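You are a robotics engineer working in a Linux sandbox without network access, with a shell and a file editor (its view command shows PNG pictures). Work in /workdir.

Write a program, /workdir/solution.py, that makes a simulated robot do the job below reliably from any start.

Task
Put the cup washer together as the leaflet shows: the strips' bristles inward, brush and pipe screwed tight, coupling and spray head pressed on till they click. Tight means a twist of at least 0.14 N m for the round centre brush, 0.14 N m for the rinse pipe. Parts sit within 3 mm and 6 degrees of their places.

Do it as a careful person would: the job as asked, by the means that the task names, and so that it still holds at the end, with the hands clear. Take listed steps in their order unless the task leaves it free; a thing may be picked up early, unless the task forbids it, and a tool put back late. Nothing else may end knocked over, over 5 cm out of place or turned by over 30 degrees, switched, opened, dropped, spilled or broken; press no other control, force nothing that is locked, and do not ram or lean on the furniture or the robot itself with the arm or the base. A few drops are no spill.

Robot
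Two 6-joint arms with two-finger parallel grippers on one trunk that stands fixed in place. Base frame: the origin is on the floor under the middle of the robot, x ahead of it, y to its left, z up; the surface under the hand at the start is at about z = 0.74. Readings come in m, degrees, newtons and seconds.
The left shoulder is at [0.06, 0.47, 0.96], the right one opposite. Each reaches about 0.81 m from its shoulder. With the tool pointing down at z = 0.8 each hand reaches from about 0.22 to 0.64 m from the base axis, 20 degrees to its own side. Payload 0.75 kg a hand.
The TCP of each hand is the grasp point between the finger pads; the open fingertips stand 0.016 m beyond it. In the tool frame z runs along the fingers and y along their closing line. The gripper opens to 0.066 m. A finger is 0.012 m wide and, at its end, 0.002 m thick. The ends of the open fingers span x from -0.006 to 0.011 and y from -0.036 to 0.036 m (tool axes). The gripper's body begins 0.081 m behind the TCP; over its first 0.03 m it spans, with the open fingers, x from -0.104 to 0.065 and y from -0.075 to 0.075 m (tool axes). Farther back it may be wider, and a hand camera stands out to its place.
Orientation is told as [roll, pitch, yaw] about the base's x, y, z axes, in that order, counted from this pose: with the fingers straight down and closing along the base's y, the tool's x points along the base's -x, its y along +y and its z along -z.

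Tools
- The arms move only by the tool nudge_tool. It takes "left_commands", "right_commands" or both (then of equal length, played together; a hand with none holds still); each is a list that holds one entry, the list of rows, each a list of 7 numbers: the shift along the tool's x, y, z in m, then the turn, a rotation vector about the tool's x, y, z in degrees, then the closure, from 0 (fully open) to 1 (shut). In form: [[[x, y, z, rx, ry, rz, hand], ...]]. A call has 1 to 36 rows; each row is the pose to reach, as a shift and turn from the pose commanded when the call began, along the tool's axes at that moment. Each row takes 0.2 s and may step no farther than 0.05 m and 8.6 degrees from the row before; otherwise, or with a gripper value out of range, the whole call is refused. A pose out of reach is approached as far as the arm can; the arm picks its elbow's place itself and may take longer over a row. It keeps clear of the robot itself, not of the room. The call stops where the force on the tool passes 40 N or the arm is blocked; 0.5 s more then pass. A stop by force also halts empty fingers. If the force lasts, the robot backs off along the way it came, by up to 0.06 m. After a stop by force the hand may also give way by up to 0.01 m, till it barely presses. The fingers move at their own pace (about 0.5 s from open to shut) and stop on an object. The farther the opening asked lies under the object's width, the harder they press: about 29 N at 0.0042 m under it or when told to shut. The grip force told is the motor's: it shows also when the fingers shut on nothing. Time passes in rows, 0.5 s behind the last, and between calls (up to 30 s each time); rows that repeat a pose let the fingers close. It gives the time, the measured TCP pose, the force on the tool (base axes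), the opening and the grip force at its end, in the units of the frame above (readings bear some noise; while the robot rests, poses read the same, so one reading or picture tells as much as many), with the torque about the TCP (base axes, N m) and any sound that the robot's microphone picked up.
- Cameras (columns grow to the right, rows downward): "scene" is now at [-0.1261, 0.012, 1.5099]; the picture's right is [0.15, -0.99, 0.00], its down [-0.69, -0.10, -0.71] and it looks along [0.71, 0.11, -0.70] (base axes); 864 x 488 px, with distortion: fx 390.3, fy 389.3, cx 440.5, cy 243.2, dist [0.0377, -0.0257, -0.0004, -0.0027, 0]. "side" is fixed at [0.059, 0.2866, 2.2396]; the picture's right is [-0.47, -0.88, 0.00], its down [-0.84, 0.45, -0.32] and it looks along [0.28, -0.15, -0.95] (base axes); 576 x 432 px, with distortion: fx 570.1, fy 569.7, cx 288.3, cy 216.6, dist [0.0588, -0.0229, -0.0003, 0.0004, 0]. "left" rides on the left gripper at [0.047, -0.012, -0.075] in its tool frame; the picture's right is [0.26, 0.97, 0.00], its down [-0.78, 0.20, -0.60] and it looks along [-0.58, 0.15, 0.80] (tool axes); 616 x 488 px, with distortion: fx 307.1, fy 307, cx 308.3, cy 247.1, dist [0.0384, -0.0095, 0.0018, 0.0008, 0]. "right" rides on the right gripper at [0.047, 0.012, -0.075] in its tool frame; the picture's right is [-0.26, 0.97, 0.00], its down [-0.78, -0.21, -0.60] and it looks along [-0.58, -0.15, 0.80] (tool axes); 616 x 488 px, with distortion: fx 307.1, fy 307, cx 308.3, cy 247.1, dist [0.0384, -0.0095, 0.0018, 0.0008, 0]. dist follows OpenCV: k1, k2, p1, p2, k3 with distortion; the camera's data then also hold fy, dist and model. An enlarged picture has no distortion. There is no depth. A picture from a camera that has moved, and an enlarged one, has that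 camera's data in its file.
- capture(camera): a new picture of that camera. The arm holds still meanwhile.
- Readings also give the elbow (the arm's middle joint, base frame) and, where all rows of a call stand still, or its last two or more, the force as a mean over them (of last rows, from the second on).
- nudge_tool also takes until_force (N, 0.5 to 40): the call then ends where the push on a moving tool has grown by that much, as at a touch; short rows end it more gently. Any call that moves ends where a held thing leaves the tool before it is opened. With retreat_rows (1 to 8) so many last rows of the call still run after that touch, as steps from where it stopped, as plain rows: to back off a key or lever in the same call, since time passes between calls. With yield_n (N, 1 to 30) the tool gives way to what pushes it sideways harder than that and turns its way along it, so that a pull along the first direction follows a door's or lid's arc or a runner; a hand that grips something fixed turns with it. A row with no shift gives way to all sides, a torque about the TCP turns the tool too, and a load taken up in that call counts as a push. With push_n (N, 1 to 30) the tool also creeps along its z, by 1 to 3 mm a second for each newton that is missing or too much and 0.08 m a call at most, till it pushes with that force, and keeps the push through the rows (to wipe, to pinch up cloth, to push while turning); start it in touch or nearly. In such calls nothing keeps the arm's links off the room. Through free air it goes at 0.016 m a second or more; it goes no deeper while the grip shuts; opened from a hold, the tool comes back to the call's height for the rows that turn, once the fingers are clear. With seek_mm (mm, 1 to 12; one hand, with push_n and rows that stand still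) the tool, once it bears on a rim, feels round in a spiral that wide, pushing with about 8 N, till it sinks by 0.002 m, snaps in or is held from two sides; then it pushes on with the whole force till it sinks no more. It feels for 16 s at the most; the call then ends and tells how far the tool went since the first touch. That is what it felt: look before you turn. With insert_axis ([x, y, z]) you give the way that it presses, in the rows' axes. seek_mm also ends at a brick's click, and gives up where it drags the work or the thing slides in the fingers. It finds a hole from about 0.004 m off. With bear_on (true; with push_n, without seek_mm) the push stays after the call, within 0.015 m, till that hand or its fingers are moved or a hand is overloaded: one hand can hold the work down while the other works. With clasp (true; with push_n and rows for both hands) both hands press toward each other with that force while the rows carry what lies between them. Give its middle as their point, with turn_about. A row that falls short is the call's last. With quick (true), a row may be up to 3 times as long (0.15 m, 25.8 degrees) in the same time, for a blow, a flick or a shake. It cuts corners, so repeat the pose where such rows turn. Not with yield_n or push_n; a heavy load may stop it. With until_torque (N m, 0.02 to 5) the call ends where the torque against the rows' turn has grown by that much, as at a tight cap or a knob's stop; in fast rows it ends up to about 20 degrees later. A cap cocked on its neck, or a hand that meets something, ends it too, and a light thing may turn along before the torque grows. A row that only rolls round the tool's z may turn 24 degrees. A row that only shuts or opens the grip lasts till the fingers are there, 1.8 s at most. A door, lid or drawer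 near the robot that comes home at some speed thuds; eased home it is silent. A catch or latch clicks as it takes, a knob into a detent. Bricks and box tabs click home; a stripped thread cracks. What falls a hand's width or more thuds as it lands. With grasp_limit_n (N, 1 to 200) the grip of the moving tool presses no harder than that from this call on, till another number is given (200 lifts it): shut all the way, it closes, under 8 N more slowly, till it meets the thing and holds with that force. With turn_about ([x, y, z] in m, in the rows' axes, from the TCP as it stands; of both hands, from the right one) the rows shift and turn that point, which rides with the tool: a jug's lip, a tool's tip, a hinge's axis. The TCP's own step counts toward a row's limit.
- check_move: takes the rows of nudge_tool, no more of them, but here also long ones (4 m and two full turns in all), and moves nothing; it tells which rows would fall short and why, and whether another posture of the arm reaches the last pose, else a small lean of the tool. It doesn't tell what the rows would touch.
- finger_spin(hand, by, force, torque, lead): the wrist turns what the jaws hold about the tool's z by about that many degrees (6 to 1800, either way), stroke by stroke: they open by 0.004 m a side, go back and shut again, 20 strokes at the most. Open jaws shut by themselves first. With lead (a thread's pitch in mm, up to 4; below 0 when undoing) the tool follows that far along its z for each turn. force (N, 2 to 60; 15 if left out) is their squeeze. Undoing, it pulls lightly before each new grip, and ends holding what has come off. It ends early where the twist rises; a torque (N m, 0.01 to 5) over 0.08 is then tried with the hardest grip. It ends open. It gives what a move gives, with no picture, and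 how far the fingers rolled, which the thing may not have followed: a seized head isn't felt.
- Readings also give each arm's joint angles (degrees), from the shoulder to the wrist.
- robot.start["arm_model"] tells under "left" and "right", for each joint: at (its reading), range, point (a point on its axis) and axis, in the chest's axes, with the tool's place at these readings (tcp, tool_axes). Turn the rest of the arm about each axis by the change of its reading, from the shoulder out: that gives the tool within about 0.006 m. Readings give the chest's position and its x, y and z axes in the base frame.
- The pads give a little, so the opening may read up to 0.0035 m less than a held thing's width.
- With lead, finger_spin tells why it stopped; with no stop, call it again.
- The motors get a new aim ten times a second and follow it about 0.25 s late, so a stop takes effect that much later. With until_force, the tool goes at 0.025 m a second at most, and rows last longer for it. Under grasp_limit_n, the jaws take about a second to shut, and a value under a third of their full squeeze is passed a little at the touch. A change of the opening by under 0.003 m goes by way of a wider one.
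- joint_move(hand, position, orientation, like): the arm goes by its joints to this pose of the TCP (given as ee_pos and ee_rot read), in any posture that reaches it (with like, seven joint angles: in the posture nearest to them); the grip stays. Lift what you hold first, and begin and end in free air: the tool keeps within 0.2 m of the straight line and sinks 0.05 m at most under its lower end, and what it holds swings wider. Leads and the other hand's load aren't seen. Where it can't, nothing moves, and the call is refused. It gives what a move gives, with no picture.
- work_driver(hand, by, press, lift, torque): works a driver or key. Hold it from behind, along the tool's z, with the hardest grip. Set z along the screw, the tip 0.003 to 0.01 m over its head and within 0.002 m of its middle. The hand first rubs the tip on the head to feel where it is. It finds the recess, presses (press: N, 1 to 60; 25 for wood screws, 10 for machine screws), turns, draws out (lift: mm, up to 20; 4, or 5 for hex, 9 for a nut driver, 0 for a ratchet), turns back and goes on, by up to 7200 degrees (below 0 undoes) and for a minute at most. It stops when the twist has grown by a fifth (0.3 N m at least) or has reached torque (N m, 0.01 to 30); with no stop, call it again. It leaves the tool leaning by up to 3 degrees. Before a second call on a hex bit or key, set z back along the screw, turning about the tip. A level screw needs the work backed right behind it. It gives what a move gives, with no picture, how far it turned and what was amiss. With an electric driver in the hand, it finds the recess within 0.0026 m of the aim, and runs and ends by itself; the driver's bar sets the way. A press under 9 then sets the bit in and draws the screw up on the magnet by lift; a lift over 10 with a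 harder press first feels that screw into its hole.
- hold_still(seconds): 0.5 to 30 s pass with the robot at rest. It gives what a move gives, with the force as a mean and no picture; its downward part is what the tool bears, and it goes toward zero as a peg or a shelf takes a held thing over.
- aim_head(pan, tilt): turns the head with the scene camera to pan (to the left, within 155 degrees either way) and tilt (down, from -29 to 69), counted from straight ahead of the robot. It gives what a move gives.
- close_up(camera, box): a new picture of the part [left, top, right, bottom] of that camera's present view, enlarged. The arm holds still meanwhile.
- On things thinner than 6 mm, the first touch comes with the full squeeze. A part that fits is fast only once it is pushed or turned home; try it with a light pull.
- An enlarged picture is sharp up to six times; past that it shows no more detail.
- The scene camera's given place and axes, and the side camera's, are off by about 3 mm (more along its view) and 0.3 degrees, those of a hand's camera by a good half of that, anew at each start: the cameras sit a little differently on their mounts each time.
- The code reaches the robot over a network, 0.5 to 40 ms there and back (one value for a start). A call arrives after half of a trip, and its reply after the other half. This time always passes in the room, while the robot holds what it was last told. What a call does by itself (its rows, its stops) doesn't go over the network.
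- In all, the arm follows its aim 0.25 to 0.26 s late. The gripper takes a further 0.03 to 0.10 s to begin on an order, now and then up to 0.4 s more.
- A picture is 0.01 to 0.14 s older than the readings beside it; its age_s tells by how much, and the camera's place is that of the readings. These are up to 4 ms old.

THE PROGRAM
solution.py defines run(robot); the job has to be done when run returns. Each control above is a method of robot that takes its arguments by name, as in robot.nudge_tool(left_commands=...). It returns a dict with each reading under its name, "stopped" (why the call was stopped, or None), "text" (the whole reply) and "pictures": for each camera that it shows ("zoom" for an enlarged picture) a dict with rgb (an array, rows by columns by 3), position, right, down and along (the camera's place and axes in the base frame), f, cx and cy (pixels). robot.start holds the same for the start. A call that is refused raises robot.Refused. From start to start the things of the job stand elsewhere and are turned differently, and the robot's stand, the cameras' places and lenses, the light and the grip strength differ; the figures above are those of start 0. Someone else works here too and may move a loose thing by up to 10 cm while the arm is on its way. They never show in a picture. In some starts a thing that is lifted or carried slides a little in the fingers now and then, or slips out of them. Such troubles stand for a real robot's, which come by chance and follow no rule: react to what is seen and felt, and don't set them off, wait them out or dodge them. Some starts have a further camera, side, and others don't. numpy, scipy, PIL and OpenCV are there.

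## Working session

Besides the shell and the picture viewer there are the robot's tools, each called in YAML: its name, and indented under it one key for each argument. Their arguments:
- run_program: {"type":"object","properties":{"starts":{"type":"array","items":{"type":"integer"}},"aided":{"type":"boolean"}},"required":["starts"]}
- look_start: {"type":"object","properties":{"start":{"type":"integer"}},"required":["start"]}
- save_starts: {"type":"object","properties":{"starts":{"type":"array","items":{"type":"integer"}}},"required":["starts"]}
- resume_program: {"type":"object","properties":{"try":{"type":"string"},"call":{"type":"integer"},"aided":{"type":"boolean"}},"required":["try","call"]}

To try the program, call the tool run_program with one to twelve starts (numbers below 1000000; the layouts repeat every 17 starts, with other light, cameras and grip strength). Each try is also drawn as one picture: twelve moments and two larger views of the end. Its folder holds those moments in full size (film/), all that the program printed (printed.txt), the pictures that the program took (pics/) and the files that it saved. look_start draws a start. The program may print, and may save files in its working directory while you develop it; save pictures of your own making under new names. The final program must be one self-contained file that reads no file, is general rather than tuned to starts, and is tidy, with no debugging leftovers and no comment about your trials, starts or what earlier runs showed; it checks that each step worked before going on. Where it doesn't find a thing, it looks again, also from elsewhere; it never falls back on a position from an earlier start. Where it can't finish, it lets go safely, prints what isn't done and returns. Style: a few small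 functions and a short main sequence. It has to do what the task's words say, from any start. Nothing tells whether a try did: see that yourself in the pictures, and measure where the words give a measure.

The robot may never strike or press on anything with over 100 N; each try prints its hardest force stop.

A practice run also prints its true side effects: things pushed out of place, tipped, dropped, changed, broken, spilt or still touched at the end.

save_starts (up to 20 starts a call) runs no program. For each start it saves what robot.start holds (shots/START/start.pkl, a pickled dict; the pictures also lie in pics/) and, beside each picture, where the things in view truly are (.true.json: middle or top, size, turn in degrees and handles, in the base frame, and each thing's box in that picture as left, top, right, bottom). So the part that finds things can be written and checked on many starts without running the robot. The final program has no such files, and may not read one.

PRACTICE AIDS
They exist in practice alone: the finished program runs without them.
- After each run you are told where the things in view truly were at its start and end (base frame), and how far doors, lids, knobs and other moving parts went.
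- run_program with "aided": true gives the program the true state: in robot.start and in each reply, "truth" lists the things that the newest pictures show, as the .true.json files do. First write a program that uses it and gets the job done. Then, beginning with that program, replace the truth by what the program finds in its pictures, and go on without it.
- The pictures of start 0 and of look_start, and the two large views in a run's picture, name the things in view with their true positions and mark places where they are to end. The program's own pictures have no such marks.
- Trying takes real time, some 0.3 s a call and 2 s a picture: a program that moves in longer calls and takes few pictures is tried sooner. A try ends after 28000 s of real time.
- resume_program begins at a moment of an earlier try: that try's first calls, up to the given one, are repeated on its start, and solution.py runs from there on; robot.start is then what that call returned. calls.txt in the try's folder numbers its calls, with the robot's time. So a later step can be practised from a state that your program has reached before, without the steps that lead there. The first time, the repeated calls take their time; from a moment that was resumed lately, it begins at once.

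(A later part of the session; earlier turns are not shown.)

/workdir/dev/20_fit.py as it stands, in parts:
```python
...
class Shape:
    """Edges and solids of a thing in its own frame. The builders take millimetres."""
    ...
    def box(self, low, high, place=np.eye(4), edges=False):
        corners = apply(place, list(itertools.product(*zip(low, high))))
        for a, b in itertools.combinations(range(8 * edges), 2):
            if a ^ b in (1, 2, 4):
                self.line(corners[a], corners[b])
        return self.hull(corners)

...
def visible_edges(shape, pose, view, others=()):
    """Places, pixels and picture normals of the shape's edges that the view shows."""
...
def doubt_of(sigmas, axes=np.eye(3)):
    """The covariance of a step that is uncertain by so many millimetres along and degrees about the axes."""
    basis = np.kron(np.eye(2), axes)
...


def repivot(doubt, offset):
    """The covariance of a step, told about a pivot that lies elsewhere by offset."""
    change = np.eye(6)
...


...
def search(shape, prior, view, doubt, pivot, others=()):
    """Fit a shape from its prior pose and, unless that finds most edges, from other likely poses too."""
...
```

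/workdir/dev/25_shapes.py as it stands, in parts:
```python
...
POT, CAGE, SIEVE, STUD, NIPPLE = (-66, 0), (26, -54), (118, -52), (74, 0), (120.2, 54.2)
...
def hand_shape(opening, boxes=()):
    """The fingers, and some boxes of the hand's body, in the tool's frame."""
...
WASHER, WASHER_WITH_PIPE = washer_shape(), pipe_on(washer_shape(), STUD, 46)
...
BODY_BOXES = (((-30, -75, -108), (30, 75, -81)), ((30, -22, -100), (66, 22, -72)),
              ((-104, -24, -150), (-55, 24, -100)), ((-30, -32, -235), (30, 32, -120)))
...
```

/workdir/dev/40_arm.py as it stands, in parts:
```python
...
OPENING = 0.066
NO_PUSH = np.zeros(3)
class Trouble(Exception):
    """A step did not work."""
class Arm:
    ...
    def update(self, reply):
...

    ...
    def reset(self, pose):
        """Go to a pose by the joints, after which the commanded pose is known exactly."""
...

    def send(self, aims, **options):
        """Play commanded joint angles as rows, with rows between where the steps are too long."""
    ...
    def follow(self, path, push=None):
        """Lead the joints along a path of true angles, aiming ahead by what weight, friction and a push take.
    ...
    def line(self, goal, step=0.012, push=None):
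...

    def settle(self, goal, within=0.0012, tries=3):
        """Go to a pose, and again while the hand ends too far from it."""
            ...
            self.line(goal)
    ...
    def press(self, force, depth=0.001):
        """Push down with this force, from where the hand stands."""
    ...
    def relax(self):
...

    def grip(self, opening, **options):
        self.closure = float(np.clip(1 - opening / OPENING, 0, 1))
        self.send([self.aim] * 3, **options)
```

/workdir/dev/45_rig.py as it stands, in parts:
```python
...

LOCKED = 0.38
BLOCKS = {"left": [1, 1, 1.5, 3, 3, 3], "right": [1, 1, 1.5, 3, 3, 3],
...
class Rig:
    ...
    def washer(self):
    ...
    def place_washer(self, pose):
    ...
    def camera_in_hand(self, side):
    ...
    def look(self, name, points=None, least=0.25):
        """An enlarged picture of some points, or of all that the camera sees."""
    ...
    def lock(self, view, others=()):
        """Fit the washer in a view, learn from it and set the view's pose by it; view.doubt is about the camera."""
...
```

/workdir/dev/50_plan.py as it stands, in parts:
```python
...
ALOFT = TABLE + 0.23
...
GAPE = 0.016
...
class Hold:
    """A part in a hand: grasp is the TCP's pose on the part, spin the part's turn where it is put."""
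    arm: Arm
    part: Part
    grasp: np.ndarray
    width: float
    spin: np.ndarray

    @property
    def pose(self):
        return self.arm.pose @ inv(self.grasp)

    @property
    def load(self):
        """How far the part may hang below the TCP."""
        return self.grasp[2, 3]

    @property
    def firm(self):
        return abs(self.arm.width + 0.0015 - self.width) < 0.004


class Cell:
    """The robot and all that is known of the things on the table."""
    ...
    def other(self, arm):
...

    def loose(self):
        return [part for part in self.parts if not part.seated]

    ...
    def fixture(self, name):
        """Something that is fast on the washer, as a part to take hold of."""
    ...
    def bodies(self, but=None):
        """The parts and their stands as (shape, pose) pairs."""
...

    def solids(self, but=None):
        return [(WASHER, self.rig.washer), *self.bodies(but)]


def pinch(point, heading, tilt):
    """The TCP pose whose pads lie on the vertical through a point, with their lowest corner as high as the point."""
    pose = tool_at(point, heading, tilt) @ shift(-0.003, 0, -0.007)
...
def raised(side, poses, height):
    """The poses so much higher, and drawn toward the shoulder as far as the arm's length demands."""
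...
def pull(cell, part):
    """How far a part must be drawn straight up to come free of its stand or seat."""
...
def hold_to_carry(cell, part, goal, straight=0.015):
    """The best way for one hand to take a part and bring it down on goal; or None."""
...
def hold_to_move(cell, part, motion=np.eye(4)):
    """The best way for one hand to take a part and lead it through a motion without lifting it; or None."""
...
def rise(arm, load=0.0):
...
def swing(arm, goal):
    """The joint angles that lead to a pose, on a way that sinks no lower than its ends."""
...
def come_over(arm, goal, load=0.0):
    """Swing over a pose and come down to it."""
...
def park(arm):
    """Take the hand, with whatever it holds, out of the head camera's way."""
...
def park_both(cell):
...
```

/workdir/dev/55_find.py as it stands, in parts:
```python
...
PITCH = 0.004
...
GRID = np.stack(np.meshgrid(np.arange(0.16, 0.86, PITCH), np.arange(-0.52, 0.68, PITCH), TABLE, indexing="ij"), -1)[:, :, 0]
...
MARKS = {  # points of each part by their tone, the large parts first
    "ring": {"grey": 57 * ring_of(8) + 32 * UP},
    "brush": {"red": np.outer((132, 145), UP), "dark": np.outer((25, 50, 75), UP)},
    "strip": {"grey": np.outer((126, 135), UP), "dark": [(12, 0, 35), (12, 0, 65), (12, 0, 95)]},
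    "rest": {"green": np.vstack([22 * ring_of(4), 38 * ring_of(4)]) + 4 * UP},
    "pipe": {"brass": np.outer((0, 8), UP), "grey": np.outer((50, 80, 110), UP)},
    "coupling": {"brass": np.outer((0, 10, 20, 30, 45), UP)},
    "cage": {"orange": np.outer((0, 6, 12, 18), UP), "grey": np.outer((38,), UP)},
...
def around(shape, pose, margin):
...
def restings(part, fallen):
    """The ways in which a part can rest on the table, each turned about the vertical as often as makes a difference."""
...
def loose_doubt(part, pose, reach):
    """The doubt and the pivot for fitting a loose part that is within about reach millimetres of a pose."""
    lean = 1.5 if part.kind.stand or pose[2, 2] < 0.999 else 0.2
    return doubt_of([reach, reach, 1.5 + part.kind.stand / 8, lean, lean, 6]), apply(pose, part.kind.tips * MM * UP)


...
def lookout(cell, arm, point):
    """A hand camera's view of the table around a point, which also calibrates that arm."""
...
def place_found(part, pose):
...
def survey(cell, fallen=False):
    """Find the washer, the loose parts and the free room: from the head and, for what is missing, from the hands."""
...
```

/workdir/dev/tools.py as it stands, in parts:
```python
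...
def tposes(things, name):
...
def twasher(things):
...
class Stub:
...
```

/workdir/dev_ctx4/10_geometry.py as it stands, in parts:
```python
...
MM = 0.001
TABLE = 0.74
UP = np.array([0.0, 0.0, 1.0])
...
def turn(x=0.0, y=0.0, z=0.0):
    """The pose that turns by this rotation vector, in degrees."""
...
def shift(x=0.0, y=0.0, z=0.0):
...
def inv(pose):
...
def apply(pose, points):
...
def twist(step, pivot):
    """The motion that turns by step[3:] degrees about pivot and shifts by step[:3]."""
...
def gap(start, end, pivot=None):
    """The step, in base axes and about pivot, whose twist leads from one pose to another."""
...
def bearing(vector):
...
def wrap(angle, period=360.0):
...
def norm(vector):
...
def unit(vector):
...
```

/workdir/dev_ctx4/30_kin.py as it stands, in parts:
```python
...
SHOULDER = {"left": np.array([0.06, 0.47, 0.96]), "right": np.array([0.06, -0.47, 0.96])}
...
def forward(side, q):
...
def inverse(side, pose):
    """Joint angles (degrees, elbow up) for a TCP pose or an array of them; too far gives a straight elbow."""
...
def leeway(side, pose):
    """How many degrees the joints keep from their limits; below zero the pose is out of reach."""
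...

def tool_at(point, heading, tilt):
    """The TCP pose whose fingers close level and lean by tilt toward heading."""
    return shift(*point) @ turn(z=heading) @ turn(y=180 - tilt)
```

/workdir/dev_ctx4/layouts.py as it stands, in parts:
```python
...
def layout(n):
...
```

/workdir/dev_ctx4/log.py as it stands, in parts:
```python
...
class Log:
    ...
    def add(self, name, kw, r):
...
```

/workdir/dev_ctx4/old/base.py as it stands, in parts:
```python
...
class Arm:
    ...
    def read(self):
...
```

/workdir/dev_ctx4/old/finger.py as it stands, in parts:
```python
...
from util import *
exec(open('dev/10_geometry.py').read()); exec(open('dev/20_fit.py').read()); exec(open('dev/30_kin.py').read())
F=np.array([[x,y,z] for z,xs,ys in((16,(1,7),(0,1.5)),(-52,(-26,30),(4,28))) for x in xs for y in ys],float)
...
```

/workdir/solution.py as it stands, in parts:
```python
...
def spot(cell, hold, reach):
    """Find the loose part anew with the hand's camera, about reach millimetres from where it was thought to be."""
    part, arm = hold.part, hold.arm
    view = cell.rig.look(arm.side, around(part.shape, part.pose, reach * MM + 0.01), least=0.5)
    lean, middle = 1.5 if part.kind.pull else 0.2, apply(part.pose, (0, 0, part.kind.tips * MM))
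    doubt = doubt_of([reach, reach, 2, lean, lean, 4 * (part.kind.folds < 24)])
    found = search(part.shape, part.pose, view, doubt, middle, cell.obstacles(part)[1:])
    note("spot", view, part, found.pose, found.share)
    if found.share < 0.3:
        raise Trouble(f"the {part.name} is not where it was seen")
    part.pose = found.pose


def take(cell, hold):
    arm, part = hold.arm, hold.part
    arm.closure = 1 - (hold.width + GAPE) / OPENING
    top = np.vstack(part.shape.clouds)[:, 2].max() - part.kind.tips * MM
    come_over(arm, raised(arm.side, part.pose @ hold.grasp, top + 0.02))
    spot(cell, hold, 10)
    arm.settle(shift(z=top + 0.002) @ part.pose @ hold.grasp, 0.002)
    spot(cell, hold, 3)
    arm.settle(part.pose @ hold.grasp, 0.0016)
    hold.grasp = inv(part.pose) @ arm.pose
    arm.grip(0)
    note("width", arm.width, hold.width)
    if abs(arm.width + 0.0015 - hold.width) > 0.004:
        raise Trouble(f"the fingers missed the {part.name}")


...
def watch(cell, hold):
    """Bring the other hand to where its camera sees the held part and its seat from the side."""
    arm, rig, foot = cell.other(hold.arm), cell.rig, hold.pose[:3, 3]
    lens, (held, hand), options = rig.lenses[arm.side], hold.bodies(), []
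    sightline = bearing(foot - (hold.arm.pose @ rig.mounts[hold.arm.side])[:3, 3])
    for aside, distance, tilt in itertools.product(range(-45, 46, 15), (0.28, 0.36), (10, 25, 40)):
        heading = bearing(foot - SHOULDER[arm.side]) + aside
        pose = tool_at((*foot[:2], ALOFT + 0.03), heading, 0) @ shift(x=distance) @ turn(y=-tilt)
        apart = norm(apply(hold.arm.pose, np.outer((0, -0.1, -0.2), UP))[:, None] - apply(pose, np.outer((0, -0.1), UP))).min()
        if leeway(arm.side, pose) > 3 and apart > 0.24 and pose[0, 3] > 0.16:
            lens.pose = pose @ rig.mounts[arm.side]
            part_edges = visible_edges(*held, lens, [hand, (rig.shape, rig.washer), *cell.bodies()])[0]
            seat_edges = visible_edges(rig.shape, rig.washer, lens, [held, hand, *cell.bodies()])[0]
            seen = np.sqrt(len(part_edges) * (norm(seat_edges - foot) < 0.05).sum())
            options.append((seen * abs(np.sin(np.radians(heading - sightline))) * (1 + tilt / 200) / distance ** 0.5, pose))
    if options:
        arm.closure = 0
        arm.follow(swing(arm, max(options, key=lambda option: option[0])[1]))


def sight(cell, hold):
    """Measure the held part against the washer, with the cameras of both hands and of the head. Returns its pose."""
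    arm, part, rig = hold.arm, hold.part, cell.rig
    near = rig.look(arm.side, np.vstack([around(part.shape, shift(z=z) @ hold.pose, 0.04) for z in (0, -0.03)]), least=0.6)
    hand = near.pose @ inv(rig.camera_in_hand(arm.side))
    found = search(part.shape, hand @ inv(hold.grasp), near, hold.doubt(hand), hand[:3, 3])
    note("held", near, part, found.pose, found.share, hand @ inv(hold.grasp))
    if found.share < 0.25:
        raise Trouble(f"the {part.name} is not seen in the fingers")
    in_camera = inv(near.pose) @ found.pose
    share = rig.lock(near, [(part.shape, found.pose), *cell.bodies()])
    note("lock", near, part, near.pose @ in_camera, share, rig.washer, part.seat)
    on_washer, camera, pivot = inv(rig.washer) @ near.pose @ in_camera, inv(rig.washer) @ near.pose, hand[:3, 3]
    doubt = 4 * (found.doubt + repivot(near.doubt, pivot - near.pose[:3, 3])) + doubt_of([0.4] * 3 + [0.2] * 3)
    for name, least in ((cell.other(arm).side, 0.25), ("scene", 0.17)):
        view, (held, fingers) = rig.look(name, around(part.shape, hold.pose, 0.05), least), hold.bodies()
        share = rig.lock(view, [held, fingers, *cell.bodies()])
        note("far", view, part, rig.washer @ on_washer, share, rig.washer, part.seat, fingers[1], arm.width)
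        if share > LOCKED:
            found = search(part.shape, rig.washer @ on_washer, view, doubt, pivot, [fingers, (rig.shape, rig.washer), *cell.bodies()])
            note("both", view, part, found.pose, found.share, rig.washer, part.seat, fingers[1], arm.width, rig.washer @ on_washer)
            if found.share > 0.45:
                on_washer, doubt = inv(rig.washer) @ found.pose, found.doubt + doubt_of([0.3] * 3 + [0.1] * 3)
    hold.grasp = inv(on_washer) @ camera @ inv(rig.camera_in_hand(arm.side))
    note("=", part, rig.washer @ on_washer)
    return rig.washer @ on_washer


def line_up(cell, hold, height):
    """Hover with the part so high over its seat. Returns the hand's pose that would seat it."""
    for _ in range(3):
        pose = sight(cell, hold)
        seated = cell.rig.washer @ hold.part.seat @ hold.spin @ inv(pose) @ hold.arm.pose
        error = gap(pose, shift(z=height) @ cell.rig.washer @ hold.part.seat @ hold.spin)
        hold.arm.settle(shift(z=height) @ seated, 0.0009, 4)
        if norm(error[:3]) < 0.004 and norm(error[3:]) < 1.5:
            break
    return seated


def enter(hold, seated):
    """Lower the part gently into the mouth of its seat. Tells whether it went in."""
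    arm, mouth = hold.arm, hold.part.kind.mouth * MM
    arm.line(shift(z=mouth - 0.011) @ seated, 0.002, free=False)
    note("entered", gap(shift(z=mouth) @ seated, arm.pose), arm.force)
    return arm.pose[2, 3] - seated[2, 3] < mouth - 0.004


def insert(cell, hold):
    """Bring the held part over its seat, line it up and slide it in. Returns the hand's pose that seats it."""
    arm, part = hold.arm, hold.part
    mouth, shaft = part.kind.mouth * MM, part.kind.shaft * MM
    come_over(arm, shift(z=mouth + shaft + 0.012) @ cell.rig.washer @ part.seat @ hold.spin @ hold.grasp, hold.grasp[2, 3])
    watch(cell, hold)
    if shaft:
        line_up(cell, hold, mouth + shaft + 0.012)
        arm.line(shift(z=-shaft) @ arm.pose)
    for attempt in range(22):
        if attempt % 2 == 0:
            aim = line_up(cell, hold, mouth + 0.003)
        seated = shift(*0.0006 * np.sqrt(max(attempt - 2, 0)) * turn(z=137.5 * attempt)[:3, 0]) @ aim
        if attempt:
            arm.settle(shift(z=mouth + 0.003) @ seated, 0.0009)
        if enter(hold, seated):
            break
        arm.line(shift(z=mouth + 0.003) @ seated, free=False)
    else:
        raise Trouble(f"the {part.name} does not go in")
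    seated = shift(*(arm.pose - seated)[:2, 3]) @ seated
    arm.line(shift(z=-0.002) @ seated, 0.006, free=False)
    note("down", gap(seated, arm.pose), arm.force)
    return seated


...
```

```bash
cd /workdir && python3 - <<'E'
def sub(path, old, new, count=1):
    s = open(path).read(); assert old in s, (path, old); open(path, 'w').write(s.replace(old, new, count))
sub('dev/55_find.py', '''    lean = 1.5 if part.kind.stand or pose[2, 2] < 0.999 else 0.2
    return doubt_of([reach, reach, 1.5 + part.kind.stand / 8, lean, lean, 6]), apply(pose, part.kind.tips * MM * UP)''',
'''    lean = 1.5 if pose[2, 3] > TABLE + 0.008 else 0.2
    yaw = 6 if part.kind.folds < 24 or pose[2, 2] < 0.7 else 0
    return doubt_of([reach, reach, 1.5 + part.kind.stand / 8, lean, lean, yaw]), apply(pose, part.kind.tips * MM * UP)''')
sub('dev/50_plan.py', '''    spin: np.ndarray

    @property
    def pose''', '''    spin: np.ndarray
    origin: np.ndarray = None  # where it was picked up

    @property
    def pose''')
sub('dev/50_plan.py', '''    def loose(self):''', '''    def held(self):
        return next((arm.hold for arm in self.arms.values() if arm.hold), None)

    def loose(self):''')
sub('dev/50_plan.py', '''    def solids(self, but=None):
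        return [(WASHER, self.rig.washer), *self.bodies(but)]
''', '''    def solids(self, but=None):
        return [(WASHER, self.rig.washer), *self.bodies(but)]

    def hands(self, but):
        return [(hand_shape(arm.width, BODY_BOXES), arm.pose) for side, arm in self.arms.items() if side != but]
''')
sub('dev/40_arm.py', '''    def grip(self, opening, **options):
        self.closure = float(np.clip(1 - opening / OPENING, 0, 1))
        self.send([self.aim] * 3, **options)''', '''    def grip(self, opening, limit=200):
        self.closure = float(np.clip(1 - opening / OPENING, 0, 1))
        self.send([self.aim] * 3, grasp_limit_n=limit)''')
sub('dev/30_kin.py', '''def tool_at(''', '''def nearest_side(point):
    return "left" if point[1] > 0 else "right"


def tool_at(''')
E
cat > dev/60_skills.py <<'E'
# ---------------------------------------------------------------- picking up and putting down

def spot(cell, hold, reach):
    """Find the part anew with the hand's camera, within about reach millimetres. Returns how far off it was."""
    part, rig, before = hold.part, cell.rig, hold.part.pose
    if part.done:
        on_washer = inv(rig.washer) @ before
        rig.doubt(0.1 * reach * MM)
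        seen = rig.lock(rig.look(hold.arm.side), cell.bodies())
        part.pose = rig.washer @ on_washer
    else:
        view = rig.look(hold.arm.side, around(part.shape, before, reach * MM + 0.01), least=0.5)
        found = search(part.shape, before, view, *loose_doubt(part, before, reach), cell.solids(part))
        note("spot", view, part.shape, found.pose, found.share, gap(before, found.pose))
        seen = found.share > SEEN
        part.pose = found.pose if seen else None
    if not seen:
        raise Trouble(f"the {part.name} is not where it was seen")
    return norm(((part.pose - before) @ hold.grasp)[:2, 3])


def take(cell, hold, limit=200):
    """Bring the open fingers round the part, guided by the hand's camera, and shut them."""
    arm, part = hold.arm, hold.part
    arm.closure = 1 - (hold.width + GAPE) / OPENING
    top = part.shape.corners(part.pose)[:, 2].max() - apply(part.pose @ hold.grasp, (0.004, 0, 0.016))[2]
    come_over(arm, raised(arm.side, part.pose @ hold.grasp, top + 0.02))
    for reach in (10, 3, 3):
        if spot(cell, hold, reach) < 0.002 and reach < 10:
            break
        arm.settle(raised(arm.side, part.pose @ hold.grasp, min(top + 0.002, 0.05)), 0.002)
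    arm.settle(part.pose @ hold.grasp, 0.0016)
    if norm(gap(arm.pose, part.pose @ hold.grasp)[:3]) > 0.004:
        raise Trouble(f"the fingers do not get round the {part.name}")
    hold.grasp, arm.clicked = inv(part.pose) @ arm.pose, False
    arm.grip(0, limit)
    note("took", arm.side, part.name, arm.width, hold.width)
    if not hold.firm:
        raise Trouble(f"the fingers missed the {part.name}")


def pick(cell, hold):
    arm, part, draw = hold.arm, hold.part, pull(cell, hold.part)
    take(cell, hold)
    arm.hold, hold.origin, part.pose = hold, part.pose, None
    arm.line(raised(arm.side, arm.pose, draw), 0.008)
    rise(arm, hold.load)


def slide(arm, goal):
    """Lower the hand to a pose, giving way sideways, or till what it holds goes no deeper."""
    step, force = 0.008, 0
    while (height := arm.pose[2, 3] - goal[2, 3]) > 0.001 and force < 10:
        goal, step = shift(*(arm.pose - goal)[:2, 3] / 2) @ goal, min(step, height)
        arm.line(shift(z=height - step) @ goal, 0.007, push=-force * UP)
        sunk = height - (arm.pose[2, 3] - goal[2, 3])
        note("slid", round(height * 1e3, 1), round(step * 1e3, 1), force, round(sunk * 1e3, 1))
        force, step = force + 3 * (sunk < step / 2), np.clip(2 * sunk, 0.003, 0.025)


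def let_go(hold):
    """Open the fingers without a jolt and draw them off a little."""
    arm = hold.arm
    arm.relax()
    arm.grip(hold.width + GAPE / 2)
    arm.hold = None
    arm.line(raised(arm.side, arm.pose, 0.025))


def set_down(hold, pose):
    arm, goal = hold.arm, pose @ hold.grasp
    come_over(arm, raised(arm.side, goal, 0.03), hold.load)
    arm.settle(shift(z=0.006 + hold.part.kind.stand * MM) @ goal)
    slide(arm, shift(z=-0.002) @ goal)
    let_go(hold)
    hold.part.pose = pose
    park(arm)


# ---------------------------------------------------------------- putting a part in its seat

def watch(cell, hold):
    """Bring the other hand to where its camera sees the held part and its seat from the side."""
    arm, rig, foot, options = cell.other(hold.arm), cell.rig, hold.pose[:3, 3], []
    lens, held, others = rig.lenses[arm.side], (hold.part.shape, hold.pose), cell.hands(arm.side) + cell.bodies()
    sightline = bearing(foot - (hold.arm.pose @ rig.mounts[hold.arm.side])[:3, 3])
    for aside, distance, tilt in itertools.product(range(-45, 46, 15), (0.28, 0.36), (10, 25, 40)):
        heading = bearing(foot - SHOULDER[arm.side]) + aside
        pose = tool_at((*foot[:2], ALOFT + 0.03), heading, 0) @ shift(x=distance) @ turn(y=-tilt)
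        apart = norm(apply(hold.arm.pose, np.outer((0, -0.1, -0.2), UP))[:, None] - apply(pose, np.outer((0, -0.1), UP))).min()
        if leeway(arm.side, pose) > 3 and apart > 0.24 and pose[0, 3] > 0.16:
            lens.pose = pose @ rig.mounts[arm.side]
            part_edges = visible_edges(*held, lens, [(rig.shape, rig.washer), *others])[0]
            seat_edges = visible_edges(rig.shape, rig.washer, lens, [held, *others])[0]
            seen = np.sqrt(len(part_edges) * (norm(seat_edges - foot) < 0.07).sum())
            options.append((seen * abs(np.sin(np.radians(heading - sightline))) * (1 + tilt / 200) / distance ** 0.5, pose))
    if options:
        arm.follow(swing(arm, max(options, key=lambda option: option[0])[1]))


def refine(cell, part, pose, doubt, pivot, cameras):
    """Fit a part near the washer in one camera after another. Returns its pose and whether any of them saw it."""
    rig, on_washer, seen = cell.rig, inv(cell.rig.washer) @ pose, False
    for name in cameras:
        view = rig.look(name, around(part.shape, rig.washer @ on_washer, 0.05), 0.17 if name == "scene" else 0.25)
        others = cell.hands(name) + cell.bodies(part)
        if rig.lock(view, [(part.shape, rig.washer @ on_washer), *others]):
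            found = search(part.shape, rig.washer @ on_washer, view, doubt, pivot, [(rig.shape, rig.washer), *others])
            note("refine", view, part.shape, found.pose, found.share, gap(rig.washer @ on_washer, found.pose))
            if found.share > LOCKED:
                on_washer, doubt, seen = inv(rig.washer) @ found.pose, found.doubt + doubt_of([0.3] * 3 + [0.1] * 3), True
    return rig.washer @ on_washer, seen


def in_fingers(hold, view, hand):
    """Fit the held part in its own hand's view, allowing for more of a slide if it does not fit at once."""
    skew, fits = 3 if hold.part.name == "ring" else 1, []
    for scale in (1, 3):
        doubt = doubt_of([2.5 * scale, 1.5, 2.5 * scale, skew, 2 * scale, 1.5], hand[:3, :3])
        fits.append(search(hold.part.shape, hand @ inv(hold.grasp), view, doubt, hand[:3, 3]))
        if fits[0].share > 0.5:
            break
    found = max(fits, key=lambda result: result.share)
    note("held", view, hold.part.shape, found.pose, found.share, gap(hand @ inv(hold.grasp), found.pose))
    if found.share < SEEN or not hold.firm:
        raise Trouble(f"the {hold.part.name} is not seen in the fingers")
    return found


def sight(cell, hold):
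    """Measure the held part against the washer, with the cameras of both hands and of the head. Returns its pose."""
    arm, part, rig = hold.arm, hold.part, cell.rig
    near = rig.look(arm.side, np.vstack([around(part.shape, shift(z=z) @ hold.pose, 0.04) for z in (0, -0.03)]), least=0.6)
    hand = near.pose @ inv(rig.camera_in_hand(arm.side))
    found = in_fingers(hold, near, hand)
    in_camera, pivot = inv(near.pose) @ found.pose, hand[:3, 3]
    rig.doubt(0.001)
    locked = rig.lock(near, [(part.shape, found.pose), *cell.bodies()])
    camera = inv(rig.washer) @ near.pose
    doubt = 4 * (found.doubt + repivot(near.doubt, pivot - near.pose[:3, 3])) + doubt_of([0.4] * 3 + [0.2] * 3)
    pose, seen = refine(cell, part, near.pose @ in_camera, doubt, pivot, (cell.other(arm).side, "scene"))
    if not (locked or seen):
        raise Trouble("the washer is not where it was seen")
    hold.grasp = inv(pose) @ rig.washer @ camera @ inv(rig.camera_in_hand(arm.side))
    note("=", inv(cell.seat(part)) @ pose)
    return pose


def line_up(cell, hold, height):
    """Hover with the part so high over its seat. Returns the hand's pose that would seat it."""
    for _ in range(5):
        pose = sight(cell, hold)
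        seat = cell.seat(hold.part) @ hold.spin
        seated, error = seat @ inv(pose) @ hold.arm.pose, gap(pose, shift(z=height) @ seat)
        if norm(error[:3]) < 0.004 and norm(error[3:]) < 1.5:
            return seated
        if leeway(hold.arm.side, shift(z=height) @ seated) < -3:
            break
        hold.arm.settle(shift(z=height) @ seated)
    raise Trouble(f"the {hold.part.name} can't be lined up with its seat")


def enter(hold, seated):
    """Lower the part gently into the mouth of its seat. Tells whether it went in."""
    arm, mouth = hold.arm, shift(z=hold.part.kind.mouth * MM) @ seated
    arm.settle(shift(z=0.003) @ mouth, 0.0009, 4)
    arm.line(shift(z=-0.002) @ mouth, 0.002, NO_PUSH)
    for force in (2, 4):
        if arm.pose[2, 3] > mouth[2, 3] - 0.004:
            arm.press(force, 0.002)
    note("entered", gap(mouth, arm.pose))
    return arm.pose[2, 3] < mouth[2, 3] - 0.0035


def in_channel(cell, hold):
    """Whether a strip that has gone down a little is in its channel, and not beside it."""
    error = inv(cell.seat(hold.part)) @ sight(cell, hold)
    return norm(error[:2, 3]) < 0.004


def insert(cell, hold):
    """Bring the held part over its seat, line it up and slide it in, feeling round the measured place if need be."""
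    arm, part = hold.arm, hold.part
    hover = (part.kind.mouth + part.kind.shaft + 5) * MM
    come_over(arm, raised(arm.side, cell.seat(part) @ hold.spin @ hold.grasp, hover + 0.02), hold.load)
    watch(cell, hold)
    for attempt in range(15):
        if attempt % 3 == 0:
            aim = line_up(cell, hold, hover)
        seated = shift(*0.0006 * np.sqrt(max(attempt - 1, 0)) * turn(z=137.5 * attempt)[:3, 0]) @ aim
        if part.kind.shaft:
            arm.settle(shift(z=hover) @ seated)
        if enter(hold, seated) and (part.name != "strip" or in_channel(cell, hold)):
            return slide(arm, seated)
        arm.line(shift(z=hover) @ seated, push=NO_PUSH)
    raise Trouble(f"the {part.name} does not go in")


def misfit(cell, part, seat):
    """How far the part is from a pose in the washer's frame, as a share of what is allowed."""
    error = inv(cell.rig.washer @ seat) @ part.pose
    turned = abs(wrap(bearing(error[:3, 0]), 360 / part.kind.folds)) * (part.kind.folds < 24)
    middle = part.shape.corners().mean(0)
    return max(norm(apply(error, middle) - middle) / 0.003, np.degrees(np.arccos(min(error[2, 2], 1))) / 5, turned / 5)


def inspect(cell, part, seat, cameras):
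    """Measure a part that was let go, and tell whether it sits at this pose in the washer's frame."""
    cell.rig.doubt(0.001)
    pose = cell.rig.washer @ seat
    doubt = doubt_of([2, 2, 4, 3, 3, 4 * (part.kind.folds < 24)])
    pose, seen = refine(cell, part, pose, doubt, part.shape.corners(pose).mean(0), cameras)
    part.pose = pose if seen else None
    note("inspected", inv(cell.rig.washer @ seat) @ pose, seen and round(misfit(cell, part, seat), 2))
    return seen and misfit(cell, part, seat) < 1


E
cat > dev/70_fasten.py <<'E'
# ---------------------------------------------------------------- pressing and screwing

CLICKING, THREADED = ("coupling", "head"), ("brush", "pipe")
TWIST = 0.28  # N m at which the fingers are to slip on a tight part
ROLL = 150


def press_home(hold):
    """Press the held part down, harder each time, till it clicks or the hand strays. Tells whether it clicked."""
    arm, start = hold.arm, hold.arm.pose
    for force in (8, 13, 18, 23):
        strayed = gap(start, arm.pose)
        if arm.clicked or norm(strayed[:2]) > 0.004 or norm(strayed[3:]) > 3:
            break
        arm.press(force)
        note("pressed", force, gap(start, arm.pose), arm.clicked)
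    return arm.clicked


def holds_fast(hold):
    """Try the held part with a light pull."""
    arm = hold.arm
    arm.relax()
    start = arm.pose
    arm.press(-5, -0.002)
    fast = arm.pose[2, 3] - start[2, 3] < 0.003
    note("pulled", gap(start, arm.pose))
    slide(arm, start)
    return fast


def click(cell, part):
    """Take a seated part afresh, as upright as may be, and press it on."""
    hold = hold_to_move(cell, part)
    if not hold:
        raise Trouble(f"the {part.name} is out of reach")
    take(cell, hold)
    part.seated = press_home(hold) or holds_fast(hold)
    let_go(hold)
    if not part.seated:
        raise Trouble(f"the {part.name} does not click")


def hold_upright(cell, part):
    """A hold along a seated part's axis, with the wrist rolled back for a long stroke."""
    side, grasp = nearest_side(part.pose[:3, 3]), pinch(part.kind.tips * MM * UP, 0, 0) @ shift(x=0.003)
    start = forward(side, np.r_[inverse(side, part.pose @ grasp)[:5], -ROLL])
    if norm(gap(start, part.pose @ grasp)[:3]) > 0.001 or leeway(side, shift(z=0.01) @ start) < 0:
        raise Trouble(f"the {part.name} is out of reach for screwing")
    part.pose = start @ inv(grasp)
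    return Hold(cell.arms[side], part, grasp, part.kind.width * MM, np.eye(4))


def screw(cell, part):
    """Turn a seated part by strokes of the wrist till two in a row meet its stop, and see that it has gone down."""
    hold = hold_upright(cell, part)
    arm, squeeze, stops = hold.arm, 2 * TWIST / hold.width, []
    take(cell, hold, squeeze)
    start = arm.pose
    while True:
        arm.send([np.r_[arm.aim[:5], ROLL]], until_torque=0.1)
        note("stroke", round(arm.read[5]), gap(start, arm.pose)[:3] * 1e3, arm.width, arm.reply[arm.side + "_moment"], bool(arm.reply["stopped"]))
        stops.append(bool(arm.reply["stopped"]))
        if stops[-2:] == [True, True] or len(stops) == 8:
            break
        arm.grip(hold.width + GAPE / 2)
        arm.follow([inverse(arm.side, start)])
        if norm(gap(arm.pose, start)[:3]) > 0.0015:
            arm.settle(start, 0.0015)
        arm.grip(0, squeeze)
    let_go(hold)
    if not inspect(cell, part, shift(z=-part.kind.home * MM) @ part.seat, (arm.side, "scene")):
        raise Trouble(f"the {part.name} is not screwed down")
    park(arm)


def tighten_nut(cell):
    """The pipe is too thin for a firm twist: turn it by its nut till the fingers slip."""
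    nut = cell.fixture("nut")
    motion = twist(np.r_[0, 0, 0, 0, 0, -30], nut.pose[:3, 3])
    hold = hold_to_move(cell, nut, motion)
    note("nut", hold is not None)
    if hold:
        take(cell, hold, 2 * TWIST / hold.width)
        hold.arm.line(twist(np.r_[0, 0, 0, 0, 0, -30], nut.pose[:3, 3]) @ hold.arm.pose, push=NO_PUSH)
        note("turned", hold.arm.reply[hold.arm.side + "_moment"])
        let_go(hold)


def fasten(cell, part):
    park_both(cell)
    part.pose = cell.seat(part)
    if part.name in THREADED:
        screw(cell, part)
    else:
        click(cell, part)
    if part.name == "pipe":
        tighten_nut(cell)


E
cat > dev/75_tow.py <<'E'
# ---------------------------------------------------------------- sliding the washer within reach

SPANS = {  # how far a seat may be from the shoulder that brings its part, and from the nearer shoulder
    "brush": (0.66, 0.555), "strip": (0.505, 1), "ring": (0.6, 1), "pipe": (0.63, 0.555),
}
SLACK = 0.012
HALF_PLATE = 0.148 + 0.08j
DRAG_CENTRE, GYRATION = -0.01, 0.11  # of the friction under the washer
WAYS = 0.02 * np.exp(2j * np.pi * np.arange(24) / 24)
OUTLINE = np.concatenate([np.linspace(a, b, 7, endpoint=False) for a, b in itertools.pairwise(
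    (HALF_PLATE, -HALF_PLATE.conjugate(), -HALF_PLATE, HALF_PLATE.conjugate(), HALF_PLATE))])


def flat(point):
    """A point of the table as a complex number; a place of the washer is two such, its origin and its x axis."""
    return point[..., 0] + 1j * point[..., 1]


def plate_gap(origin, axis, points):
    local = (points - origin) / axis
    return np.hypot((abs(local.real) - HALF_PLATE.real).clip(0), (abs(local.imag) - HALF_PLATE.imag).clip(0))


def span(origin, axis, part, side):
    """How far a part's seat is from a shoulder, and somewhat farther if the pot stands between them."""
    seat, pot = flat(part.seat[:3, 3]), complex(*POT) * MM
    way = (flat(SHOULDER[side]) - origin) / axis - seat
    if abs(seat - pot) < 0.06:
        return abs(way + seat - pot)
    return abs(way) + 0.08 * np.clip(2 * np.cos(np.angle(way / (pot - seat))) - 0.8, 0, 1)


def hardship(cell, origin, axis):
    """How badly places of the washer suit the next step and, less so, the later ones."""
    total, later = 0, False
    for part in {part.name: part for part in cell.parts if not part.done}.values():
        spans = {side: span(origin, axis, part, side) for side in SHOULDER}
        bring, work = SPANS.get(part.name, (1, 0.585))
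        over = (np.minimum(*spans.values()) - work).clip(0)
        if part.pose is not None and not part.seated:
            over = np.maximum(over, spans[nearest_side(part.pose[:3, 3])] - bring)
        total, later = total + (2 * over + 0.25 * (over > SLACK)) * (1 if later else 4), True
    return total


@dataclass
class Tow:
    """A series of pulls on the washer."""
    score: float
    effort: float
    trail: list  # the washer's places along the way
    legs: list  # the hitch of each pull and the place where it ends
    struck: np.ndarray  # which of the loose parts stand in the way


def room_at(cell, points):
    rows, columns = (((axis - first) / PITCH).round().astype(int).clip(0, size - 1) for axis, first, size in
                     zip((points.real, points.imag), GRID[0, 0], GRID.shape))
    return cell.room[rows, columns]


def pulls(origin, axis, hitch):
    """The places, step by step, of the washer as it trails a hitch that is pulled in each of the ways."""
    places = [(origin + 0 * WAYS, axis + 0 * WAYS)]
    for _ in range(6):
        origin, axis = places[-1]
        lever = axis * (hitch - DRAG_CENTRE)
        turned = axis * np.exp(1j * (lever.conj() * WAYS).imag / (GYRATION ** 2 + abs(lever) ** 2))
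        places.append((origin + WAYS + (axis - turned) * hitch, turned))
    return np.swapaxes(places, 0, 1)


def longer_tows(cell, tow, hitch, parts):
    """The tows that add one pull by this hitch."""
    origins, axes = pulls(*tow.trail[-1], flat(hitch.seat[:3, 3]))
    room = room_at(cell, origins[..., None] + axes[..., None] * OUTLINE)
    reach = np.min([np.maximum.accumulate(span(origins, axes, hitch, side)) for side in SHOULDER], 0)
    able = np.logical_and.accumulate((room >= np.minimum(room[0] - 0.003, 0.018).clip(min(room[0].min(), 0.008))).all(-1)) & (reach < 0.7)
    gaps = plate_gap(origins[..., None], axes[..., None], flat(np.array([part.pose[:3, 3] for part in parts]).reshape(-1, 3)))
    needs = np.minimum(np.array([part.radius + 0.022 for part in parts]), gaps[0] - 0.002)
    struck = np.logical_or.accumulate(gaps < needs) | tow.struck
    efforts = tow.effort + 0.08 + 0.02 * np.arange(len(origins))[:, None] + (reach - 0.6).clip(0)
    scores = efforts + struck @ np.array([5 if part.kind.stand else 0.1 + part.radius for part in parts]) + hardship(cell, origins, axes)
    for step, way in np.argwhere(able[1:]) + (1, 0):
        trail = list(zip(origins[1:step + 1, way], axes[1:step + 1, way]))
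        yield Tow(scores[step, way], efforts[step, way], tow.trail + trail, tow.legs + [(hitch, trail[-1])], struck[step, way])


def hitches(cell):
    """What the washer can be pulled by, with the parts that are on it by now."""
    seated, done = {part.name for part in cell.parts if part.seated}, {part.name for part in cell.parts if part.done}
    names = [hitch for hitch, cover in (("socket", "cage"), ("boss", "pipe"), ("nipple", "coupling")) if cover not in seated]
    return [cell.fixture(name) for name in names + ["coupling"] * ("coupling" in done)]


def plan_tow(cell, parts, barred):
    """The best tow, by a beam search; it does not begin with a barred hitch, and has no legs if none is worth it."""
    place = flat(cell.rig.washer[:3, 3]), flat(cell.rig.washer[:3, 0])
    best = Tow(hardship(cell, *place), 0, [place], [], np.zeros(len(parts), bool))
    beam, usable = [best], hitches(cell)
    for _ in range(5):
        tows = [longer for tow in beam if tow.effort + 0.1 < best.score for hitch in usable
                if tow.legs or hitch.name not in barred for longer in longer_tows(cell, tow, hitch, parts)]
        distinct = {}
        for tow in sorted(tows, key=lambda tow: tow.score):
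            origin, axis = tow.trail[-1]
            distinct.setdefault((round(origin.real / 0.03), round(origin.imag / 0.03), round(np.angle(axis) / 0.2)), tow)
        beam = list(distinct.values())[:80]
        best = min([best, *beam[:1]], key=lambda tow: tow.score)
    return best


def drag(arm, motion):
    """Lead the hand through a level motion in short stretches, pulling as hard as it takes to keep up."""
    start = arm.pose
    way = gap(start, motion @ start)
    count, force = int(norm(way[:3]) / 0.021) + 1, 8 * unit(way[:3])
    for stretch in range(1, count + 4):
        goal = twist(way * min(stretch / count, 1), start[:3, 3]) @ start
        arm.line(goal, 0.007, force + 2 * UP)
        short = (goal - arm.pose)[:3, 3] * (1, 1, 0)
        note("dragged", gap(goal, arm.pose), force, arm.width)
        if stretch >= count and short @ unit(way[:3]) < 0.005 or arm.width < 0.005:
            return
        force = force + 250 * short
        force *= min(25 / norm(force), 1)


def tow_by(cell, hitch, place):
    """Slide the washer to a place by a hitch. Tells whether a hand could take hold of it for that."""
    origin, axis = place
    goal = shift(origin.real, origin.imag, cell.rig.washer[2, 3]) @ turn(z=np.angle(axis, deg=True))
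    motion = goal @ inv(cell.rig.washer)
    hold = hold_to_move(cell, hitch, motion)
    if hold:
        take(cell, hold)
        drag(hold.arm, motion)
        cell.rig.place_washer(goal)
        let_go(hold)
        park(hold.arm)
        find_washer(cell)
        note("towed", gap(goal, cell.rig.washer))
    return bool(hold)


def free_places(cell, part, resting, trail):
    """Poses for a part on the open table, clear of the washer's trail, that suit both its taker and its mounter."""
    corners = part.shape.corners(resting)
    middle, spots = flat(corners.mean(0)), flat(GRID[::3, ::3]).ravel()
    radius = abs(flat(corners) - middle).max()
    gaps = [room_at(cell, spots) + 0.015, *(plate_gap(*place, spots) for place in trail)]
    gaps += [abs(spots[:, None] - flat(other.shape.corners(other.pose))).min(1) for other in cell.loose()
             if other is not part and other.pose is not None]
    spare, (origin, axis) = np.min(gaps, 0) - radius - 0.028, trail[-1]
    mounter = min(SHOULDER, key=lambda side: span(origin, axis, part, side))
    taker, mounter = (abs(spots - flat(SHOULDER[side])) for side in (nearest_side(part.pose[:3, 3]), mounter))
    cost = 2 * (taker - 0.56).clip(0) + 4 * (mounter - 0.55).clip(0) - 2 * spare.clip(None, 0.03)
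    cost = np.where((spare > 0) & (np.minimum(taker, mounter) > 0.27), cost + 0.3 * abs(spots - flat(part.pose[:3, 3])), np.inf)
    for _ in range(5):
        if cost.min() < np.inf:
            best = spots[cost.argmin()]
            cost[abs(spots - best) < 0.05] = np.inf
            yield shift((best - middle).real, (best - middle).imag, TABLE) @ resting


def move_aside(cell, part, trail):
    """Put a loose part where it is out of the way and handier: upright, or else lying with its top toward the robot."""
    outward = bearing(part.pose[:3, 3] - SHOULDER[nearest_side(part.pose[:3, 3])])
    lying = [turn(z=outward + 180 * (pose[0, 2] > 0)) @ pose for pose, *_ in restings(part, True)[1:]]
    for resting in [np.eye(4)] * (part.name not in ("strip", "brush")) + lying[:1] * int(part.lying):
        for goal in free_places(cell, part, resting, trail):
            if hold := hold_to_carry(cell, part, goal):
                note("aside", part.name, hold.arm.side, goal[:2, 3])
                pick(cell, hold)
                return set_down(hold, goal @ hold.spin)
    raise Trouble(f"no hand can move the {part.name}")


def bring_near(cell):
    """Slide the washer to where the hands can do the coming steps, first clearing loose parts out of its way."""
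    barred = set()
    for _ in range(16):
        parts = [part for part in cell.loose() if part.pose is not None]
        tow = plan_tow(cell, parts, barred)
        note("plan", round(tow.score, 2), [hitch.name for hitch, _ in tow.legs], len(tow.trail), [p.name for p, s in zip(parts, tow.struck) if s])
        if not tow.legs:
            return
        if tow.struck.any():
            move_aside(cell, parts[tow.struck.argmax()], tow.trail)
        elif tow_by(cell, *tow.legs[0]):
            barred.clear()
        else:
            barred.add(tow.legs[0][0].name)


E
cat > dev/90_main.py <<'E'
# ---------------------------------------------------------------- the job

ATTEMPTS = 5


def share_out_strips(cell):
    """Give each loose strip the channel that lets the arm do all of them most easily."""
    strips = [part for part in cell.loose() if part.name == "strip" and part.pose is not None]

    def ease(strip, seat):
        side, grasps = nearest_side(strip.pose[:3, 3]), np.array([grasp for grasp, *_ in strip.grasps()])
        ends = (strip.pose, shift(z=0.035) @ strip.pose, cell.rig.washer @ seat, shift(z=0.135) @ cell.rig.washer @ seat)
        return np.min([leeway(side, end @ grasps) for end in ends], 0).max()

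    seats = [strip.seat for strip in strips]
    table = np.array([[ease(strip, seat) for seat in seats] for strip in strips])
    order = max(itertools.permutations(range(len(strips))), key=lambda order: sorted(table[range(len(strips)), order]))
    for strip, channel in zip(strips, order):
        strip.seat = seats[channel]


def fetch(cell, part):
    """Pick a part up so that the same hand can seat it; where none can, set it down handier first."""
    if part.pose is None:
        raise Trouble(f"the {part.name} is not seen")
    bring_near(cell)
    if part.name == "strip":
        share_out_strips(cell)
    for _ in range(3):
        if hold := hold_to_carry(cell, part, cell.seat(part), (part.kind.mouth + part.kind.shaft + 12) * MM):
            note("hold", part.name, hold.arm.side, round(np.degrees(np.arccos(-hold.grasp[2, 2]))), hold.width)
            pick(cell, hold)
            return hold
        move_aside(cell, part, [(flat(cell.rig.washer[:3, 3]), flat(cell.rig.washer[:3, 0]))])
    raise Trouble(f"no hand can bring the {part.name} to its seat")


def seat(cell, part):
    """Put a part in its seat, press it on if it is one that clicks, and see that it stays there."""
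    hold, clicked = cell.held() or fetch(cell, part), False
    try:
        insert(cell, hold)
        clicked = part.name in CLICKING and press_home(hold)
    except Trouble:
        if hold.firm or norm((hold.pose - cell.seat(part))[:2, 3]) > 0.01:
            raise
    let_go(hold)
    cameras = (hold.arm.side, cell.other(hold.arm).side, "scene")
    if not clicked and not inspect(cell, part, part.seat @ hold.spin, cameras):
        raise Trouble(f"the {part.name} does not sit in its place")
    part.seated, part.done = True, clicked or not part.kind.home


def mount(cell, part):
    """One step of the leaflet."""
    note("STEP", part.name)
    find_washer(cell)
    if not part.seated:
        seat(cell, part)
    if not part.done:
        fasten(cell, part)
    park_both(cell)
    part.seat, part.done = shift(z=-part.kind.home * MM) @ part.seat, True
    if part.name == "pipe":
        cell.rig.shape = WASHER_WITH_PIPE


def clear_hands(cell, keep=lambda part: False):
    """Take both hands home; a part that is still held goes back where it came from, unless it is to be kept."""
    for arm in cell.arms.values():
        arm.relax()
        if not (arm.hold and arm.hold.firm):
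            arm.hold = None
            arm.grip(max(arm.width + GAPE / 2, 0.02) if arm.closure == 1 else arm.width)
    park_both(cell)
    hold = cell.held()
    if hold and not keep(hold.part):
        set_down(hold, hold.origin)
    for arm in cell.arms.values():
        arm.reset(shift(z=0.04 * bool(arm.hold)) @ arm.home)


def set_up(cell):
    """Find the washer, calibrate both arms on it and find the parts."""
    for arm in cell.arms.values():
        arm.reset(arm.home)
    find_washer(cell)
    for arm in cell.arms.values():
        lookout(cell, arm, cell.rig.washer[:3, 3])
    survey(cell)


def persist(cell, step, *arguments):
    """Do a step; after any trouble clear the hands, look round and try again. Tells whether it was done."""
    for attempt in range(ATTEMPTS):
        try:
            if attempt:
                clear_hands(cell, keep=lambda part: part.kind.stand and part in arguments)
                survey(cell, fallen=True)
            step(cell, *arguments)
            return True
        except (Trouble, cell.robot.Refused) as trouble:
            print("Trouble:", trouble)
    return False


def run(robot):
    cell = Cell(robot)
    if persist(cell, set_up) and all(persist(cell, mount, part) for part in cell.parts):
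        print("The cup washer is put together.")
        return
    try:
        clear_hands(cell)
    except (Trouble, robot.Refused) as trouble:
        print("The hands could not be cleared:", trouble)
    print("Not done:", ", ".join(part.name for part in cell.parts if not part.done))
E
sed -i 's/^LOCKED = 0.38/SEEN, LOCKED = 0.27, 0.38  # the least shares of edges for a part and for the washer/' dev/45_rig.py
cat > dev/mock.py <<'E'
# planning test on the true layouts: motions and vision are replaced
from tools import *
import tools
def room_for(n, cell, things):
    x, y = GRID[..., 0], GRID[..., 1]; front = 0.35 if n == 10 else 0.23
    bare = ((x > front) & (x < front + 0.52) & (y < 0.55) & (y > -0.36)).astype(np.uint8)
    S = [p.pose for p in cell.parts if p.name == 'strip']; mid = np.mean([p[:3, 3] for p in S], 0); b, p = [q.pose[:3, 3] for q in cell.parts if q.name in ('brush', 'pipe')]
    for shape, pose in [(Shape().box((-32, -103, 0), (32, 103, 34)), shift(*mid[:2], TABLE) @ turn(z=bearing(S[0][:3, 0])) @ shift(x=0.003)), (Shape().box((-82, -35, 0), (88, 35, 16)), shift(*(b + p)[:2] / 2, TABLE) @ turn(z=bearing(b - p)))] + [q.stand for q in cell.parts if q.stand]:
        bare[shape.distance(apply(inv(pose), GRID + MM * UP)) < 0] = 0
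    return PITCH * cv2.distanceTransform(bare, cv2.DIST_L2, 5)
HID = {5: ('cage', 0.66, 0.19)}
def play(n, seed=0):
    rng = np.random.default_rng(seed); things = layout(n); cell = Cell(Stub(n)); cell.rig.place_washer(twasher(things)); log = []
    for name in MARKS:
        for part, pose in zip([p for p in cell.parts if p.name == name], tposes(things, name)): place_found(part, pose)
    cell.room = room_for(n, cell, things); st = {'x': 0}
    def note(tag, *a):
        if tag == 'hold': log.append(f'{a[0][:3]}{a[1][0].upper()}{a[2]}')
        if tag == 'aside': log.append(f'[{a[0]}>{a[2][0]:.2f},{a[2][1]:.2f}]')
        if tag == 'nut': log.append('nut' if a[0] else 'NONUT')
    def pick(cell, hold): hold.part.pose = None
    def set_down(hold, pose): hold.part.pose = pose
    def take(cell, hold, limit=0): st['hold'] = hold
    def drag(arm, motion):
        h = st['hold']; g = gap(h.part.pose, motion @ h.part.pose); st['tow'] = h.part.pose[:3, 3]
        log.append(f'<{h.part.name}{arm.side[0].upper()}{np.degrees(np.arccos(-h.grasp[2, 2])):.0f} {norm(g[:3]) * 100:.0f}cm {g[5]:.0f}d>')
    def find_washer(cell):
        if 'tow' in st: cell.rig.place_washer(twist(rng.normal(size=6) * (0.003, 0.003, 0, 0, 0, 3), st.pop('tow')) @ cell.rig.washer)
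    no = lambda *a, **k: None
    def screw(cell, part): hold_upright(cell, part)
    for arm in cell.arms.values(): arm.line = no
    vars(tools).update(note=note, pick=pick, set_down=set_down, take=take, drag=drag, find_washer=find_washer, screw=screw, let_go=no, park=no, insert=no, press_home=lambda h: True, inspect=lambda *a: True)
    t0 = time.time()
    for part in cell.parts:
        if part.pose is None and part.name != 'strip': log.append(f'({part.name} unknown)'); part.seated = part.done = True; continue
        try: mount(cell, part)
        except Trouble as e: log.append(f'FAIL({e})'); part.seated = part.done = True
    W = cell.rig.washer; pot = apply(W, (-0.066, 0, 0))
    print(n, f'{time.time() - t0:.0f}s pot {pot[0]:.2f},{pot[1]:.2f} yaw {bearing(W[:3, 0]):.0f}:', ' '.join(log), flush=True)
if __name__ == '__main__':
    for n in sys.argv[1:]: play(int(n))
E
export OMP_NUM_THREADS=1 OPENBLAS_NUM_THREADS=1; timeout 500 python3 dev/mock.py 9
```

```text
9 9s pot 0.40,0.11 yaw -105: [sieve>0.26,0.02] <socketR20 2cm 1d> <bossR20 6cm -15d> <bossR10 2cm -5d> cagL30 sieR0 couL30 bruR40 strL10 strL0 strL10 strL20 rinL0 pipR0 nut sleR30 resR10 heaR0
```

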